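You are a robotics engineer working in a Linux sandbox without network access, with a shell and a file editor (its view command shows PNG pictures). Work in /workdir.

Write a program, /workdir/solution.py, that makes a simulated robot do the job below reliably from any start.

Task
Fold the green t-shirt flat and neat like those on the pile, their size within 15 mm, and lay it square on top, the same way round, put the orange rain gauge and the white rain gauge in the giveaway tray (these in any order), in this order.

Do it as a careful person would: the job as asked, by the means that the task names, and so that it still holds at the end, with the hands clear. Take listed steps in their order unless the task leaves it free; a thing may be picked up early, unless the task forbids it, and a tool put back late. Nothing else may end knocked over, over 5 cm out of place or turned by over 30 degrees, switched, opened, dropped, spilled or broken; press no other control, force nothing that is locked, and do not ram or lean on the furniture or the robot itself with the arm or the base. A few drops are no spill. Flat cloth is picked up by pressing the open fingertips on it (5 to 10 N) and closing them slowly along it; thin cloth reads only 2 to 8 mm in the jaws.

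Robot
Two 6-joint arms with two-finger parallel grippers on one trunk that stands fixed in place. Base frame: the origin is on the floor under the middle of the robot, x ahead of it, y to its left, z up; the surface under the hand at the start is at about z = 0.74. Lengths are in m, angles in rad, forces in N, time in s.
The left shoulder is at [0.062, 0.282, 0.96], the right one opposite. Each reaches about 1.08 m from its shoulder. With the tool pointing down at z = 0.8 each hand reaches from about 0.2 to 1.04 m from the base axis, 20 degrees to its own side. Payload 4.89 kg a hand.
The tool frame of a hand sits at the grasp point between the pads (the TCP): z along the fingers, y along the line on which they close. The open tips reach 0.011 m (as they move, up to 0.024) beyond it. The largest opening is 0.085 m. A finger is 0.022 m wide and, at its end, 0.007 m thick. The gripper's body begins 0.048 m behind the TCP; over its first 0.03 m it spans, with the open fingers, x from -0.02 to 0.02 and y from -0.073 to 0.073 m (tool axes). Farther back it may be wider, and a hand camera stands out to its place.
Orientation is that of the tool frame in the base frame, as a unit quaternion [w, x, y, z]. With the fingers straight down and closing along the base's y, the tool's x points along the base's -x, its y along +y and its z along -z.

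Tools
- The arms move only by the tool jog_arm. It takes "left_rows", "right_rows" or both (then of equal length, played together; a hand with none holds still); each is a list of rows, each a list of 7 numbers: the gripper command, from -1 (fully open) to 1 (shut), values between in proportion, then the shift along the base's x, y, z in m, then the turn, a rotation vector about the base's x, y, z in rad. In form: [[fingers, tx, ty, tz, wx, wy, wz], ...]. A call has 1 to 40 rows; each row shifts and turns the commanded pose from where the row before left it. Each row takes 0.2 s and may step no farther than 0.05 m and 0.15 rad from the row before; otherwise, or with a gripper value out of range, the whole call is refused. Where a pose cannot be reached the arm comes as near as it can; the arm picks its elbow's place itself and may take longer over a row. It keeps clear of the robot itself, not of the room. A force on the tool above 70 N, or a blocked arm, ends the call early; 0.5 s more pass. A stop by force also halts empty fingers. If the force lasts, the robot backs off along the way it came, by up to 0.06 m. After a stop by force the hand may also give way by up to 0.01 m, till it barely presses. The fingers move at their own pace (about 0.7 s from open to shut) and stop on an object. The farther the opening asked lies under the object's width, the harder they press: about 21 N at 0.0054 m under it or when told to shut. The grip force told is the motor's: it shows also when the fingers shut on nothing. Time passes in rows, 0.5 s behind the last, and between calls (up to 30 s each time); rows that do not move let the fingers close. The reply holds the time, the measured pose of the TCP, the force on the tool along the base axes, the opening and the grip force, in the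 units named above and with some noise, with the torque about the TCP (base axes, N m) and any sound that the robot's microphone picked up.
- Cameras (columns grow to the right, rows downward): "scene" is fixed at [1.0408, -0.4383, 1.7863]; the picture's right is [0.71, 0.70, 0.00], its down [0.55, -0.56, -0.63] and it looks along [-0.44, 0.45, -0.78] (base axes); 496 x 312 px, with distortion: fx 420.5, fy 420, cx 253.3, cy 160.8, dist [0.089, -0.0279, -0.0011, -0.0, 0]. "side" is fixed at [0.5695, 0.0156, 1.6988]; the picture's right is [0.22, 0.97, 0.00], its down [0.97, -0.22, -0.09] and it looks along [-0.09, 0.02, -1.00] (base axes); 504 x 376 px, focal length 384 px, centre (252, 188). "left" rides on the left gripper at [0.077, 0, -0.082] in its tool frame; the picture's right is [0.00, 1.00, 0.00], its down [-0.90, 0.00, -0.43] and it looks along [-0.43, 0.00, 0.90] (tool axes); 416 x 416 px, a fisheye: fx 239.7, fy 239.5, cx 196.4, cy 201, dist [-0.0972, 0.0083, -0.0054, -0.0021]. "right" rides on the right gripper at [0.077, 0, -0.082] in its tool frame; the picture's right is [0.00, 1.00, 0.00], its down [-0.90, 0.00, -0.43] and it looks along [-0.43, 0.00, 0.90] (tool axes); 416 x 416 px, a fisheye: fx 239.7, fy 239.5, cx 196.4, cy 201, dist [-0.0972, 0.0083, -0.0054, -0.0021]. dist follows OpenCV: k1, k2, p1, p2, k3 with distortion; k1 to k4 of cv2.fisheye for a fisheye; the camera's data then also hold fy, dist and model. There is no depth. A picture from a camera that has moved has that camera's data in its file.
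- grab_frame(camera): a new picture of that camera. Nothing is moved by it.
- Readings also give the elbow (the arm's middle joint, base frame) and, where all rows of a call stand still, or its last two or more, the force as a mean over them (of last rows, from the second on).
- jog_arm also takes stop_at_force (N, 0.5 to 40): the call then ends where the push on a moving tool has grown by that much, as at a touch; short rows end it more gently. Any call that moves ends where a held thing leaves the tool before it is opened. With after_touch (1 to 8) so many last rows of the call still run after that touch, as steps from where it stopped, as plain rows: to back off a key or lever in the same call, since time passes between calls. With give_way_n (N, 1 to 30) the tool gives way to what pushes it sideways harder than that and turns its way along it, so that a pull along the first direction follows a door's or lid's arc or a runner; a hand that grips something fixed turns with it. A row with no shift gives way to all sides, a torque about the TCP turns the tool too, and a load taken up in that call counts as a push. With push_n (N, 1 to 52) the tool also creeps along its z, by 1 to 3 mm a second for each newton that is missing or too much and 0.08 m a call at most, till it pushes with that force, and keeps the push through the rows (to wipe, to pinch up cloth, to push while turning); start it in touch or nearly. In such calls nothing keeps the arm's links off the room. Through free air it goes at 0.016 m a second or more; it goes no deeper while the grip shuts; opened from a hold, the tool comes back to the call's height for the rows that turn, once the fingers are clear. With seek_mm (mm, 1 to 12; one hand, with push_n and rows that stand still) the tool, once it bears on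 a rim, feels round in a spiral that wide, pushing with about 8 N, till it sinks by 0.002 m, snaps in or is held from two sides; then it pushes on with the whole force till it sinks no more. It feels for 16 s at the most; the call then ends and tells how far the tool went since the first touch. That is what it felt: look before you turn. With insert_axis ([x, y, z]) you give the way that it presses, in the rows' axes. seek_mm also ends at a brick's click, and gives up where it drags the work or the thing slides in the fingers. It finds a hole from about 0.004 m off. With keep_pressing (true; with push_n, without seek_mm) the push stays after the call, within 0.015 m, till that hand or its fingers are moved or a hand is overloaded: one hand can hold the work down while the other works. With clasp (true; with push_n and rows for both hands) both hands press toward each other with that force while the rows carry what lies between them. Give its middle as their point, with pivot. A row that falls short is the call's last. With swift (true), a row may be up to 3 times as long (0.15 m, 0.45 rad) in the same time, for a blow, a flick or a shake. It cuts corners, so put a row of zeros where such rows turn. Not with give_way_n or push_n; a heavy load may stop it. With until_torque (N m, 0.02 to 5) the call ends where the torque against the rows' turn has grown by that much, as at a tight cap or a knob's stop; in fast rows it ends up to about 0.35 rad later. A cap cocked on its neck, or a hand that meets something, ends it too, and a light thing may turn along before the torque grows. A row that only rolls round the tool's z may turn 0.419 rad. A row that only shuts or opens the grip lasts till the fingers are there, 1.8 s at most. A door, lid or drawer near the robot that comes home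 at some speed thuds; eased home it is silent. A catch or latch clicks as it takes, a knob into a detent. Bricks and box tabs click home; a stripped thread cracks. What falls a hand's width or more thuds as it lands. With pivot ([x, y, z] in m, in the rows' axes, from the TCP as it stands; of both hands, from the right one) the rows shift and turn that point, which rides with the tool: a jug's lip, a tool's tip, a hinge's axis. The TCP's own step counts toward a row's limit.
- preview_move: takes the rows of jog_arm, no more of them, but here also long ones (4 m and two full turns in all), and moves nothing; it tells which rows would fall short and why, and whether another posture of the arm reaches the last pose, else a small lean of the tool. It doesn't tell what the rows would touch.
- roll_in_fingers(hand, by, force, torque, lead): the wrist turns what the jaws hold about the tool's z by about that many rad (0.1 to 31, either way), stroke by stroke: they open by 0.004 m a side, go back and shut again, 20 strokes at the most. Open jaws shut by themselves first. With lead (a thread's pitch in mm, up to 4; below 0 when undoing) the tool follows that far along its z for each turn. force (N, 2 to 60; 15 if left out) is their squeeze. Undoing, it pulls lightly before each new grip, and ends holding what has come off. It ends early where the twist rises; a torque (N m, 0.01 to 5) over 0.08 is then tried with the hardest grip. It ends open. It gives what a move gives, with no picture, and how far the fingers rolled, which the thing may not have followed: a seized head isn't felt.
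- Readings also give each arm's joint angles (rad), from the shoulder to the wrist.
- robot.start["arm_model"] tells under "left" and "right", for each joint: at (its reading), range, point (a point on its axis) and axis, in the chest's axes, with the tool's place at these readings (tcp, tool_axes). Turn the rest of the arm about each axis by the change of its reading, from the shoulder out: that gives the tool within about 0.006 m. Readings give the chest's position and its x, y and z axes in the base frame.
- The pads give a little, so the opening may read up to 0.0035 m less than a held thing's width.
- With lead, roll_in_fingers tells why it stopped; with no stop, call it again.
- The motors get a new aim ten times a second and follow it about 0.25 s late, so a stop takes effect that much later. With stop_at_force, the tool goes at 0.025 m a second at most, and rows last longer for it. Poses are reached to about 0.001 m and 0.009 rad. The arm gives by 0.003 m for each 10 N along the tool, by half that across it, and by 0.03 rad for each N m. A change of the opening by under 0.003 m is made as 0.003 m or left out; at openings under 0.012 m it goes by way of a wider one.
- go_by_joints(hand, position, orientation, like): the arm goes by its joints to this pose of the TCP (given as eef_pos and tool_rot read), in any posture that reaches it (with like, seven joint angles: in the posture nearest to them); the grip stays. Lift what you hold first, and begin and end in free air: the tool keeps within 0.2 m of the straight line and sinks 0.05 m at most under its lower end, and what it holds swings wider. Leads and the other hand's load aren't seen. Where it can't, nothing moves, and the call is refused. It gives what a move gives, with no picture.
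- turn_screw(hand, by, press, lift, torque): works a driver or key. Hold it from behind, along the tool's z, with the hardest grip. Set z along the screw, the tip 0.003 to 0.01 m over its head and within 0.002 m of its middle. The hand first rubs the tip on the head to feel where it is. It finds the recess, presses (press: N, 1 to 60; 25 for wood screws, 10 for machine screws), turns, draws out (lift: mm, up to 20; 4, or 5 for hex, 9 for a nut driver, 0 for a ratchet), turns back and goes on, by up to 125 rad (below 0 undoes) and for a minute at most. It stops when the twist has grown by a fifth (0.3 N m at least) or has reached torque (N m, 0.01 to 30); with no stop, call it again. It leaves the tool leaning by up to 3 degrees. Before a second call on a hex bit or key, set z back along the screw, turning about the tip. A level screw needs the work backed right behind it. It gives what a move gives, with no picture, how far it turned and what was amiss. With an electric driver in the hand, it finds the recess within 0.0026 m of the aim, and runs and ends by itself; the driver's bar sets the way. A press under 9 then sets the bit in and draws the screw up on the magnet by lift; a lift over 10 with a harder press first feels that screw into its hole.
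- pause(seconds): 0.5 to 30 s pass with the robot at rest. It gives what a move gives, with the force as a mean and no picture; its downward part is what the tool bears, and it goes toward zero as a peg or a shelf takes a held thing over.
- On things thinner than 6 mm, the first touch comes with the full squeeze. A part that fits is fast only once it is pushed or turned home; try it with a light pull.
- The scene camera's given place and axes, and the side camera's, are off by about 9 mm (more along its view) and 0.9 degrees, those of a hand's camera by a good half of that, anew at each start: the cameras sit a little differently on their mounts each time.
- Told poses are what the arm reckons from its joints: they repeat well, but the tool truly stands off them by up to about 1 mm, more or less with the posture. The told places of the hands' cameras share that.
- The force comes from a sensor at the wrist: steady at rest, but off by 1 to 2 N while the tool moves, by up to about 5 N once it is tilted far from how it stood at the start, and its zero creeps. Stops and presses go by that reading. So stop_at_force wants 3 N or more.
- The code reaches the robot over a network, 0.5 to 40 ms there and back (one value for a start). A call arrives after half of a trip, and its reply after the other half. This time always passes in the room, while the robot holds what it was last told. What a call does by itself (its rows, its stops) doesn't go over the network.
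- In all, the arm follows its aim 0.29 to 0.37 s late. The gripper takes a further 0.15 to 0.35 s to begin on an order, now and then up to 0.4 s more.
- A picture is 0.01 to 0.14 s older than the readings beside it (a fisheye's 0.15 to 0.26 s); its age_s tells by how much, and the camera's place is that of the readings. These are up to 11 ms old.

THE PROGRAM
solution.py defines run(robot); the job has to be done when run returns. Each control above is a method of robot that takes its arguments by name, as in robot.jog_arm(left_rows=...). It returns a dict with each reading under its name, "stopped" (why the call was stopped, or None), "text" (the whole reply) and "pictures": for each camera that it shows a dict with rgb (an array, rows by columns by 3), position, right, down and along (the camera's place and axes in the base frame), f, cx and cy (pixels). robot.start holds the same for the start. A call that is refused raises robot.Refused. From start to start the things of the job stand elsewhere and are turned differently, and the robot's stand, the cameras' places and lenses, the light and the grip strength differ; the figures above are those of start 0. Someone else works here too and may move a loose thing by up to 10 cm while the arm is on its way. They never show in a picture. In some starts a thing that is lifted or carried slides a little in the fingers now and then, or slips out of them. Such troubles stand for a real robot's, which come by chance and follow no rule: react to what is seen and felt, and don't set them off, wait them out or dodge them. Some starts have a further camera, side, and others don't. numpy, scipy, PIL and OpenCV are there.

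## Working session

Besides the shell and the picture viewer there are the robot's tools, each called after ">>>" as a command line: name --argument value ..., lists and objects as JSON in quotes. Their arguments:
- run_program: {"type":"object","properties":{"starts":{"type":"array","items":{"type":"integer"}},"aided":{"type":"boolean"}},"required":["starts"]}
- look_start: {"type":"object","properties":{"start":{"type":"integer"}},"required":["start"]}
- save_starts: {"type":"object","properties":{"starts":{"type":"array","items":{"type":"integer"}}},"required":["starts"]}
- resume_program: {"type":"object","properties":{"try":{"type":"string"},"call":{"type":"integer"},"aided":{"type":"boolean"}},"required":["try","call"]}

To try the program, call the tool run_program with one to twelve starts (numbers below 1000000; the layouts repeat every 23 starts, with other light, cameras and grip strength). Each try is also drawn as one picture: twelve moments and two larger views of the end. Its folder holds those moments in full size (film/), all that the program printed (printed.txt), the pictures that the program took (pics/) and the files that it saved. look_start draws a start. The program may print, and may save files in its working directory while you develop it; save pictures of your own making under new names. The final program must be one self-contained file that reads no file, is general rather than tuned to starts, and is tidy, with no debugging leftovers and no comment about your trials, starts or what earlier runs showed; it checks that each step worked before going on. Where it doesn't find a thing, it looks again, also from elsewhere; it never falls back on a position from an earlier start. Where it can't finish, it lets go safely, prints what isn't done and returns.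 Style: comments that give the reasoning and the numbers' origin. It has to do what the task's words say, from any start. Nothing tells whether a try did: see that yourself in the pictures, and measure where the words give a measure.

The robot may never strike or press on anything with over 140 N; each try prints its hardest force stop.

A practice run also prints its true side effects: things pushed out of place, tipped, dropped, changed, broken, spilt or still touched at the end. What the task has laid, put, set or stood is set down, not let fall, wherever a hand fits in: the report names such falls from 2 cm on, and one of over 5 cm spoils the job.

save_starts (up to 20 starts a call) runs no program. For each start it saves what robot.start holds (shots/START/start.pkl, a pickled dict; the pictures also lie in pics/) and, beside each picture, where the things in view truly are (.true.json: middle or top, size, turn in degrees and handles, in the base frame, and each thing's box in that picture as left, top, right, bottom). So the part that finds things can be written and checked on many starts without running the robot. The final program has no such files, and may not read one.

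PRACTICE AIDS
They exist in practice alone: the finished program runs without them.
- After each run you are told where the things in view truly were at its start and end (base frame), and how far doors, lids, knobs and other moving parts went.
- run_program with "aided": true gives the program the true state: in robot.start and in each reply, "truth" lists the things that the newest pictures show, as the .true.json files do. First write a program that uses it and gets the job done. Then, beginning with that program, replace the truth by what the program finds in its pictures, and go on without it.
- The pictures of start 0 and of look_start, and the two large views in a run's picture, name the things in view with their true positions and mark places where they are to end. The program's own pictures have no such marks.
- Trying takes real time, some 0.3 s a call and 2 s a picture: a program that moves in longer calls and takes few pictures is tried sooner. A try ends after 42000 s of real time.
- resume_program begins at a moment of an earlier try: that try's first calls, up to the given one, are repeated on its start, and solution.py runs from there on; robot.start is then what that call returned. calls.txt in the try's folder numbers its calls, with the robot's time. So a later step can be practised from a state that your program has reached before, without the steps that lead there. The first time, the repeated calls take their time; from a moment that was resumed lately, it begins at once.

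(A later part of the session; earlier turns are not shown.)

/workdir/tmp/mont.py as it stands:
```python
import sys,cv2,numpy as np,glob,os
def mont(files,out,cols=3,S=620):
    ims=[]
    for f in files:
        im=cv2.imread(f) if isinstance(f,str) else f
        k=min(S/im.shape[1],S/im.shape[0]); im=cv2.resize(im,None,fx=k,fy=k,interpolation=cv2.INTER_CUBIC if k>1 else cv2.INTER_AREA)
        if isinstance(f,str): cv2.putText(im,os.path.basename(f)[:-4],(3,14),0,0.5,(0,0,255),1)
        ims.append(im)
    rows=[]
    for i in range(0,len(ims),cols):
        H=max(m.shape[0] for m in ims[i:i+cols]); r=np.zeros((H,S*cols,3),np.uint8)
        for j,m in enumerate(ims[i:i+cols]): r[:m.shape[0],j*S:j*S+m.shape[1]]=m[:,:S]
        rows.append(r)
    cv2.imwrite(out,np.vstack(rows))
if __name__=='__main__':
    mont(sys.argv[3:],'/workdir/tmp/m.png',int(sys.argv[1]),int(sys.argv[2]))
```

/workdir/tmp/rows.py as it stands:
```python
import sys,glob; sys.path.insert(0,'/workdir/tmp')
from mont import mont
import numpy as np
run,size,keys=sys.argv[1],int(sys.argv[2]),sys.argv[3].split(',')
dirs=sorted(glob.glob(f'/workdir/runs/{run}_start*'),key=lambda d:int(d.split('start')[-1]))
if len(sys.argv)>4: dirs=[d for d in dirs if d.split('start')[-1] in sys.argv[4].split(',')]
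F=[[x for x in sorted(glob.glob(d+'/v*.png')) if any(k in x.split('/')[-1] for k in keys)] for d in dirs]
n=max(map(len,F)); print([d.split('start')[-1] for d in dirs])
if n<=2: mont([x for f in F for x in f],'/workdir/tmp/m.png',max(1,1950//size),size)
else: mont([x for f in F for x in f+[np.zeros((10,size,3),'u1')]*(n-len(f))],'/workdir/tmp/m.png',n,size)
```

>>> run_program --starts '[9,32,55,21,26,44]' --aided true

```text
start 9: the program ran to its end; ended at 115 s after 66 calls; force stops 0; side effects: none; picture: runs/014_start9/film.png
truly, at the start (base frame, m): green t-shirt middle [0.645, -0.23, 0.766], its own corners (two of the hem, then the upper outer ends) [[0.587, -0.245, 0.746], [0.619, -0.202, 0.742], [0.65, -0.264, 0.741], [0.663, -0.085, 0.747]], the middle of its top edge [0.689, -0.197, 0.742], 20% lying open; orange rain gauge middle [0.72, 0.089, 0.788], turned 66.0 degrees; giveaway tray top [0.486, 0.093, 0.744], turned -119.0 degrees; white rain gauge middle [0.527, 0.25, 0.788], turned 171.0 degrees; giveaway tray middle [0.486, 0.093, 0.76], turned -119.0 degrees
truly, at the end (base frame, m): green t-shirt middle [0.77, 0.029, 0.749], its own corners (two of the hem, then the upper outer ends) [[0.64, 0.106, 0.741], [0.824, 0.156, 0.75], [0.689, 0.235, 0.747], [0.797, -0.259, 0.745]], the middle of its top edge [0.625, -0.039, 0.742], 52% lying open; orange rain gauge middle [0.58, 0.51, 0.788], turned 66.0 degrees; giveaway tray top [0.44, 0.479, 0.744], turned 180.0 degrees; white rain gauge middle [0.657, 0.51, 0.788], turned 171.0 degrees; giveaway tray middle [0.44, 0.479, 0.76], turned 180.0 degrees

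start 32: the program ran to its end; ended at 170 s after 85 calls; force stops 0; side effects: none; picture: runs/014_start32/film.png
truly, at the start (base frame, m): green t-shirt middle [0.645, -0.23, 0.766], its own corners (two of the hem, then the upper outer ends) [[0.587, -0.245, 0.746], [0.619, -0.202, 0.742], [0.65, -0.264, 0.741], [0.663, -0.085, 0.747]], the middle of its top edge [0.689, -0.197, 0.742], 20% lying open; orange rain gauge middle [0.72, 0.089, 0.788], turned 66.0 degrees; giveaway tray top [0.486, 0.093, 0.744], turned -119.0 degrees; white rain gauge middle [0.527, 0.25, 0.788], turned 171.0 degrees; brochure box middle [0.995, 0.32, 0.785], turned -86.0 degrees; giveaway tray middle [0.486, 0.093, 0.76], turned -119.0 degrees; sticker box middle [0.995, 0.1, 0.765], turned -97.0 degrees
truly, at the end (base frame, m): green t-shirt middle [0.561, -0.654, 0.822], its own corners (two of the hem, then the upper outer ends) [[0.642, -0.613, 0.814], [0.638, -0.691, 0.804], [0.642, -0.635, 0.803], [0.63, -0.579, 0.809]], the middle of its top edge [0.671, -0.67, 0.835], 24% lying open; orange rain gauge middle [0.58, 0.51, 0.788], turned 66.0 degrees; giveaway tray top [0.439, 0.478, 0.744], turned 180.0 degrees; white rain gauge middle [0.655, 0.509, 0.788], turned 172.0 degrees; folded green t-shirt middle [0.573, -0.649, 0.792], turned -74.0 degrees; folded green t-shirt middle [0.578, -0.639, 0.771], turned -73.0 degrees; folded green t-shirt middle [0.575, -0.645, 0.75], turned -75.0 degrees

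start 55: the program ran to its end; ended at 177 s after 89 calls; force stops 0; side effects: none; picture: runs/014_start55/film.png
truly, at the start (base frame, m): green t-shirt middle [0.645, -0.23, 0.766], its own corners (two of the hem, then the upper outer ends) [[0.587, -0.245, 0.746], [0.619, -0.202, 0.742], [0.65, -0.264, 0.741], [0.663, -0.085, 0.747]], the middle of its top edge [0.689, -0.197, 0.742], 20% lying open; orange rain gauge middle [0.72, 0.089, 0.788], turned 66.0 degrees; giveaway tray top [0.486, 0.093, 0.744], turned -119.0 degrees; white rain gauge middle [0.527, 0.25, 0.788], turned 171.0 degrees; giveaway tray middle [0.486, 0.093, 0.76], turned -119.0 degrees; brochure box middle [0.995, 0.32, 0.785], turned -86.0 degrees
truly, at the end (base frame, m): green t-shirt middle [0.594, -0.64, 0.826], its own corners (two of the hem, then the upper outer ends) [[0.681, -0.56, 0.806], [0.658, -0.633, 0.81], [0.676, -0.614, 0.808], [0.65, -0.563, 0.813]], the middle of its top edge [0.71, -0.686, 0.844], 21% lying open; orange rain gauge middle [0.58, 0.511, 0.788], turned 67.0 degrees; giveaway tray top [0.441, 0.478, 0.744], turned -180.0 degrees; white rain gauge middle [0.655, 0.51, 0.788], turned 171.0 degrees; folded green t-shirt middle [0.573, -0.649, 0.792], turned -74.0 degrees; folded green t-shirt middle [0.578, -0.639, 0.771], turned -73.0 degrees; folded green t-shirt middle [0.575, -0.645, 0.75], turned -75.0 degrees

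start 21: the program ran to its end; ended at 130 s after 66 calls; force stops 0; side effects: none; picture: runs/014_start21/film.png
truly, at the start (base frame, m): green t-shirt middle [0.636, -0.271, 0.766], its own corners (two of the hem, then the upper outer ends) [[0.582, -0.296, 0.746], [0.606, -0.248, 0.742], [0.647, -0.304, 0.741], [0.63, -0.125, 0.747]], the middle of its top edge [0.675, -0.231, 0.742], 20% lying open; orange rain gauge middle [0.689, 0.325, 0.788], turned 70.0 degrees; giveaway tray top [0.559, 0.087, 0.744], turned -61.0 degrees; white rain gauge middle [0.695, 0.245, 0.788], turned 110.0 degrees; giveaway tray middle [0.559, 0.087, 0.76], turned -61.0 degrees
truly, at the end (base frame, m): green t-shirt middle [0.506, -0.195, 0.749], its own corners (two of the hem, then the upper outer ends) [[0.337, -0.117, 0.747], [0.342, -0.171, 0.634], [0.352, -0.251, 0.747], [0.657, -0.212, 0.741]], the middle of its top edge [0.631, -0.28, 0.742], 36% lying open; orange rain gauge middle [0.579, 0.511, 0.788], turned 72.0 degrees; giveaway tray top [0.442, 0.482, 0.744], turned 0.0 degrees; white rain gauge middle [0.655, 0.51, 0.788], turned 109.0 degrees; giveaway tray middle [0.442, 0.482, 0.76], turned 0.0 degrees

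start 26: the program ran to its end; ended at 185 s after 90 calls; force stops 0; side effects: none; picture: runs/014_start26/film.png
truly, at the start (base frame, m): green t-shirt middle [0.64, -0.207, 0.766], its own corners (two of the hem, then the upper outer ends) [[0.592, -0.243, 0.746], [0.606, -0.191, 0.742], [0.658, -0.236, 0.741], [0.601, -0.066, 0.747]], the middle of its top edge [0.669, -0.159, 0.742], 20% lying open; orange rain gauge middle [0.77, 0.05, 0.788], turned -114.0 degrees; giveaway tray top [0.524, 0.135, 0.744], turned -73.0 degrees; white rain gauge middle [0.667, 0.138, 0.788], turned 42.0 degrees; giveaway tray middle [0.524, 0.135, 0.76], turned -73.0 degrees
truly, at the end (base frame, m): green t-shirt middle [0.651, -0.688, 0.827], its own corners (two of the hem, then the upper outer ends) [[0.656, -0.568, 0.801], [0.652, -0.693, 0.803], [0.753, -0.668, 0.804], [0.697, -0.548, 0.796]], the middle of its top edge [0.732, -0.673, 0.811], 22% lying open; orange rain gauge middle [0.63, 0.461, 0.788], turned -113.0 degrees; giveaway tray top [0.49, 0.432, 0.744], turned 0.0 degrees; white rain gauge middle [0.704, 0.461, 0.788], turned 41.0 degrees; folded green t-shirt middle [0.644, -0.696, 0.792], turned -64.0 degrees; folded green t-shirt middle [0.646, -0.69, 0.771], turned -63.0 degrees; folded green t-shirt middle [0.644, -0.698, 0.75], turned -65.0 degrees

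start 44: the program ran to its end; ended at 124 s after 66 calls; force stops 0; side effects: none; picture: runs/014_start44/film.png
truly, at the start (base frame, m): green t-shirt middle [0.636, -0.271, 0.766], its own corners (two of the hem, then the upper outer ends) [[0.582, -0.296, 0.746], [0.606, -0.248, 0.742], [0.647, -0.304, 0.741], [0.63, -0.125, 0.747]], the middle of its top edge [0.675, -0.231, 0.742], 20% lying open; orange rain gauge middle [0.689, 0.325, 0.788], turned 70.0 degrees; giveaway tray top [0.559, 0.087, 0.744], turned -61.0 degrees; white rain gauge middle [0.695, 0.245, 0.788], turned 110.0 degrees; giveaway tray middle [0.559, 0.087, 0.76], turned -61.0 degrees
truly, at the end (base frame, m): green t-shirt middle [0.572, 0.074, 0.75], its own corners (two of the hem, then the upper outer ends) [[0.725, 0.164, 0.742], [0.496, 0.193, 0.742], [0.384, 0.066, 0.774], [0.822, -0.019, 0.749]], the middle of its top edge [0.552, -0.117, 0.742], 61% lying open; orange rain gauge middle [0.58, 0.509, 0.788], turned 70.0 degrees; giveaway tray top [0.441, 0.481, 0.744], turned 0.0 degrees; white rain gauge middle [0.654, 0.509, 0.788], turned 109.0 degrees; giveaway tray middle [0.441, 0.481, 0.76], turned 0.0 degrees
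```

```bash
cd /workdir && grep -E "RECT|marks|span|CAL|sleeve|NO FRONT" runs/014_start*/log.txt; ls runs/014_start*/v*; python tmp/rows.py 014 390 diag,rough,tuck1,tuck2,half
```

```text
runs/014_start21/log.txt:CAL [ 0.004 -0.    -0.014 -0.001  0.003 -0.   ] 0.2291693786764447 (0.5415872692800549-0.6720426443687872j) 8.171751406325088
runs/014_start21/log.txt:sleeve -1 0.004296992700735876
runs/014_start21/log.txt:span 0.31402044847583804
runs/014_start21/log.txt:marks 1 0.0034946125816036 0.017528419648881327
runs/014_start21/log.txt:span 0.4301284358002786
runs/014_start21/log.txt:marks -1 0.001529815771936738 0.014554350889892861
runs/014_start26/log.txt:CAL [ 0.004  0.006 -0.006 -0.013 -0.    -0.003] 0.36620794460048217 (0.6435024772529425-0.6957560117591518j) 25.824402280553535
runs/014_start26/log.txt:sleeve -1 0.004113927393761715
runs/014_start26/log.txt:span 0.313127287984638
runs/014_start26/log.txt:marks 1 0.0031988446706416387 0.00547394733707252
runs/014_start26/log.txt:NO FRONT
runs/014_start26/log.txt:span 0.4229564643240703
runs/014_start26/log.txt:marks -1 0.002835246926375458 0.0011310100123158929
runs/014_start26/log.txt:marks 1 0.0031227531264144282 0.003114681584041834
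runs/014_start26/log.txt:RECT (0.48771385418841373+0.21662722295860837j) fill 0.9577164304071843
runs/014_start26/log.txt:RECT (0.2451030563780502+0.2112805294086385j) fill 0.8604917781737283
runs/014_start32/log.txt:CAL [ 0.002 -0.002  0.002 -0.005 -0.    -0.004] 0.23891451662950952 (0.5729961569411652-0.6488738513897951j) 16.440655375392094
runs/014_start32/log.txt:sleeve -1 0.0035696992362273606
runs/014_start32/log.txt:span 0.372350284425159
runs/014_start32/log.txt:marks 1 0.0033716038393245824 0.00269096863748148
runs/014_start32/log.txt:marks -1 0.003035500172432822 0.0015746104337497633
runs/014_start32/log.txt:RECT (0.4935287690498928+0.22147675539382328j) fill 0.9438233199745291
runs/014_start32/log.txt:RECT (0.25290199646131+0.2733537404655967j) fill 0.8523296011244305
runs/014_start32/log.txt:RECT (0.24274264689522965+0.23580950769377396j) fill 0.8120749193925936
runs/014_start44/log.txt:CAL [-0.    -0.    -0.008 -0.001  0.003  0.007] 0.20001524210111007 (0.5403296959991378-0.6726956900823747j) 7.9065429572685595
runs/014_start44/log.txt:sleeve -1 0.004498201143042885
runs/014_start44/log.txt:span 0.2985418061176692
runs/014_start44/log.txt:marks 1 0.0028960556116843007 0.02594930967953803
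runs/014_start44/log.txt:span 0.43069858179939724
runs/014_start44/log.txt:marks -1 0.0025841139700388013 0.02287779385677844
runs/014_start55/log.txt:CAL [ 0.004  0.002 -0.001 -0.006  0.003 -0.004] 0.19356431219302703 (0.5733784966790773-0.6501782569321244j) 15.987765962334635
runs/014_start55/log.txt:sleeve -1 0.004926057902575547
runs/014_start55/log.txt:span 0.3673668287295648
runs/014_start55/log.txt:marks 1 0.003798597115581143 0.004124269103342102
runs/014_start55/log.txt:marks -1 0.003324783620798907 0.0013964207342051615
runs/014_start55/log.txt:RECT (0.4870300382215021+0.2386331070396593j) fill 0.8875595976033307
runs/014_start55/log.txt:RECT (0.24423945631799365+0.28304481015197314j) fill 0.8564428100494298
runs/014_start55/log.txt:RECT (0.2576115326117419+0.2098915685432372j) fill 0.8637058987617556
runs/014_start9/log.txt:CAL [ 0.003 -0.005 -0.006 -0.004 -0.005  0.006] 0.1593632623750385 (0.5732901400771804-0.6499241890935152j) 16.070880309288853
runs/014_start9/log.txt:sleeve -1 0.0044592107601477225
runs/014_start9/log.txt:span 0.20828808945977792
runs/014_start9/log.txt:marks 1 0.004069128680838552 0.02031163903763279
runs/014_start9/log.txt:span 0.42958769318533024
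runs/014_start9/log.txt:marks -1 0.0046309437603780194 0.016846566429107084
runs/014_start21/v01_heap.png
runs/014_start21/v02_tail.png
runs/014_start21/v03_diag.png
runs/014_start21/v04_hang.png
runs/014_start21/v05_rough.png
runs/014_start21/v06_hang.png
runs/014_start21/v07_rough.png
runs/014_start26/v01_heap.png
runs/014_start26/v02_tail.png
runs/014_start26/v03_diag.png
runs/014_start26/v04_hang.png
runs/014_start26/v05_rough.png
runs/014_start26/v06_hang.png
runs/014_start26/v07_rough.png
runs/014_start26/v08_hang.png
runs/014_start26/v09_tuck1.png
runs/014_start26/v10_tuck2.png
runs/014_start26/v11_carry.png
runs/014_start26/v12_carry.png
runs/014_start26/v13_carry.png
runs/014_start26/v14_pile.png
runs/014_start32/v01_heap.png
runs/014_start32/v02_tail.png
runs/014_start32/v03_diag.png
runs/014_start32/v04_hang.png
runs/014_start32/v05_rough.png
runs/014_start32/v06_hang.png
runs/014_start32/v07_tuck1.png
runs/014_start32/v08_tuck2.png
runs/014_start32/v09_half.png
runs/014_start32/v10_carry.png
runs/014_start32/v11_carry.png
runs/014_start32/v12_carry.png
runs/014_start32/v13_pile.png
runs/014_start44/v01_heap.png
runs/014_start44/v02_tail.png
runs/014_start44/v03_diag.png
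runs/014_start44/v04_hang.png
runs/014_start44/v05_rough.png
runs/014_start44/v06_hang.png
runs/014_start44/v07_rough.png
runs/014_start55/v01_heap.png
runs/014_start55/v02_tail.png
runs/014_start55/v03_diag.png
runs/014_start55/v04_hang.png
runs/014_start55/v05_rough.png
runs/014_start55/v06_hang.png
runs/014_start55/v07_tuck1.png
runs/014_start55/v08_tuck2.png
runs/014_start55/v09_half.png
runs/014_start55/v10_carry.png
runs/014_start55/v11_carry.png
runs/014_start55/v12_carry.png
runs/014_start55/v13_pile.png
runs/014_start9/v01_heap.png
runs/014_start9/v02_tail.png
runs/014_start9/v03_diag.png
runs/014_start9/v04_hang.png
runs/014_start9/v05_rough.png
runs/014_start9/v06_hang.png
runs/014_start9/v07_rough.png
['9', '21', '26', '32', '44', '55']
```

View /workdir/tmp/m.png

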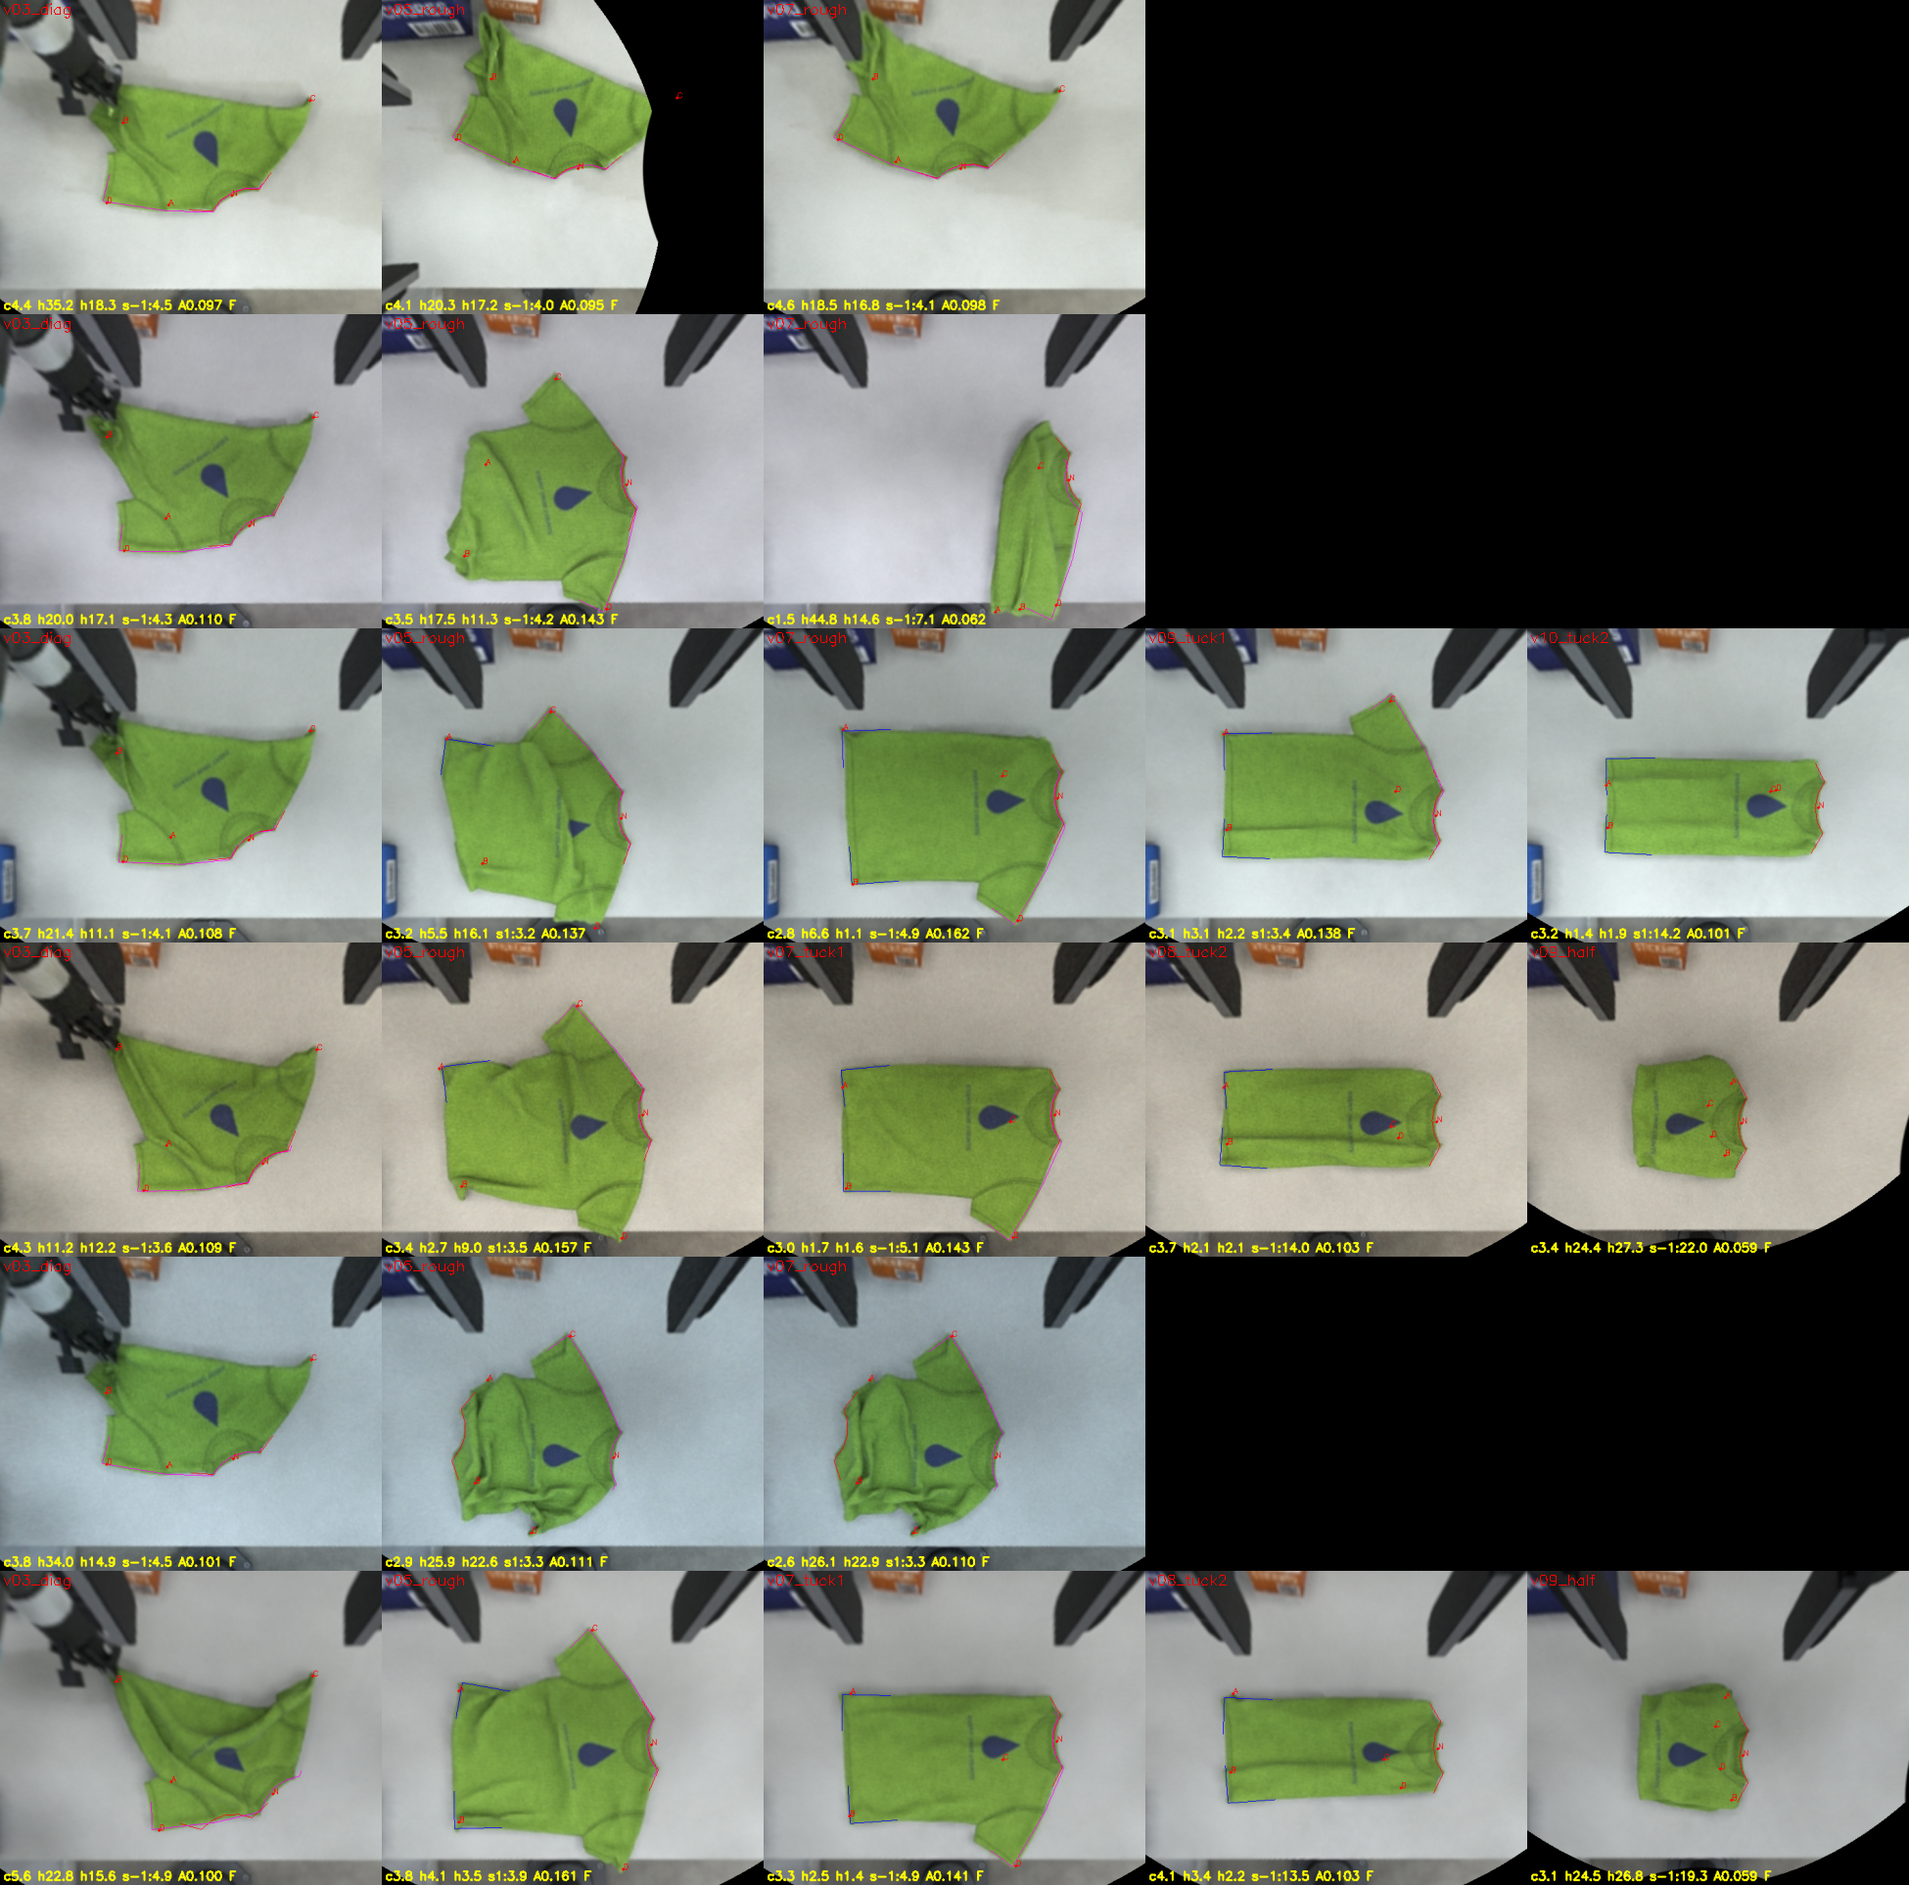

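```bash
cd /workdir && python tmp/rows.py 014 480 carry,pile 26,32,55; cp tmp/m.png tmp/m1.png;  python tmp/rows.py 014 480 heap,tail,v04; grep -E "SHIRT (heap|tail|diag)" runs/014_start*/log.txt | cut -c1-260
```

```text
['26', '32', '55']
['9', '21', '26', '32', '44', '55']
runs/014_start21/log.txt:SHIRT heap open 0.2 own [[0.582, -0.296, 0.746], [0.606, -0.248, 0.742], [0.647, -0.304, 0.741], [0.63, -0.125, 0.747]] neck [0.675, -0.231, 0.742] top 0.82 {}
runs/014_start21/log.txt:SHIRT tail open 0.32 own [[0.558, -0.135, 0.745], [0.624, 0.004, 0.743], [0.546, -0.066, 0.741], [0.607, -0.351, 0.973]] neck [0.605, -0.305, 0.742] top 0.978 {}
runs/014_start21/log.txt:SHIRT diag open 0.6 own [[0.544, 0.03, 0.742], [0.727, 0.162, 0.752], [0.473, 0.123, 0.749], [0.77, -0.298, 0.748]] neck [0.528, -0.156, 0.742] top 0.78 {}
runs/014_start26/log.txt:SHIRT heap open 0.2 own [[0.592, -0.243, 0.746], [0.606, -0.191, 0.742], [0.658, -0.236, 0.741], [0.601, -0.066, 0.747]] neck [0.669, -0.159, 0.742] top 0.82 {}
runs/014_start26/log.txt:SHIRT tail open 0.33 own [[0.623, -0.134, 0.754], [0.678, 0.0, 0.742], [0.581, -0.057, 0.741], [0.658, -0.351, 0.968]] neck [0.667, -0.305, 0.742] top 0.974 {}
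runs/014_start26/log.txt:SHIRT diag open 0.59 own [[0.584, 0.02, 0.742], [0.772, 0.14, 0.746], [0.53, 0.126, 0.749], [0.821, -0.291, 0.75]] neck [0.579, -0.154, 0.742] top 0.776 {}
runs/014_start32/log.txt:SHIRT heap open 0.2 own [[0.587, -0.245, 0.746], [0.619, -0.202, 0.742], [0.65, -0.264, 0.741], [0.663, -0.085, 0.747]] neck [0.689, -0.197, 0.742] top 0.82 {}
runs/014_start32/log.txt:SHIRT tail open 0.35 own [[0.562, -0.122, 0.755], [0.61, 0.004, 0.742], [0.57, -0.071, 0.741], [0.608, -0.351, 0.968]] neck [0.633, -0.296, 0.742] top 0.974 {}
runs/014_start32/log.txt:SHIRT diag open 0.6 own [[0.548, 0.029, 0.742], [0.763, 0.14, 0.758], [0.448, 0.08, 0.748], [0.761, -0.305, 0.748]] neck [0.508, -0.186, 0.742] top 0.78 {}
runs/014_start44/log.txt:SHIRT heap open 0.2 own [[0.582, -0.296, 0.746], [0.606, -0.248, 0.742], [0.647, -0.304, 0.741], [0.63, -0.125, 0.747]] neck [0.675, -0.231, 0.742] top 0.82 {}
runs/014_start44/log.txt:SHIRT tail open 0.31 own [[0.579, -0.123, 0.762], [0.611, -0.022, 0.742], [0.542, -0.056, 0.742], [0.607, -0.351, 0.964]] neck [0.612, -0.295, 0.742] top 0.974 {}
runs/014_start44/log.txt:SHIRT diag open 0.54 own [[0.532, 0.027, 0.741], [0.697, 0.164, 0.749], [0.537, 0.162, 0.75], [0.77, -0.293, 0.743]] neck [0.549, -0.12, 0.742] top 0.788 {}
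runs/014_start55/log.txt:SHIRT heap open 0.2 own [[0.587, -0.245, 0.746], [0.619, -0.202, 0.742], [0.65, -0.264, 0.741], [0.663, -0.085, 0.747]] neck [0.689, -0.197, 0.742] top 0.82 {}
runs/014_start55/log.txt:SHIRT tail open 0.36 own [[0.582, -0.116, 0.752], [0.61, 0.017, 0.742], [0.562, -0.075, 0.741], [0.609, -0.351, 0.968]] neck [0.65, -0.282, 0.742] top 0.972 {}
runs/014_start55/log.txt:SHIRT diag open 0.56 own [[0.53, 0.018, 0.742], [0.754, 0.141, 0.765], [0.421, 0.046, 0.744], [0.765, -0.297, 0.755]] neck [0.503, -0.208, 0.742] top 0.787 {}
runs/014_start9/log.txt:SHIRT heap open 0.2 own [[0.587, -0.245, 0.746], [0.619, -0.202, 0.742], [0.65, -0.264, 0.741], [0.663, -0.085, 0.747]] neck [0.689, -0.197, 0.742] top 0.82 {}
runs/014_start9/log.txt:SHIRT tail open 0.26 own [[0.552, -0.126, 0.754], [0.64, -0.024, 0.742], [0.545, -0.055, 0.741], [0.608, -0.351, 0.967]] neck [0.586, -0.305, 0.742] top 0.974 {}
runs/014_start9/log.txt:SHIRT diag open 0.52 own [[0.543, 0.025, 0.742], [0.726, 0.126, 0.745], [0.548, 0.162, 0.747], [0.775, -0.291, 0.746]] neck [0.564, -0.117, 0.742] top 0.788 {}
```

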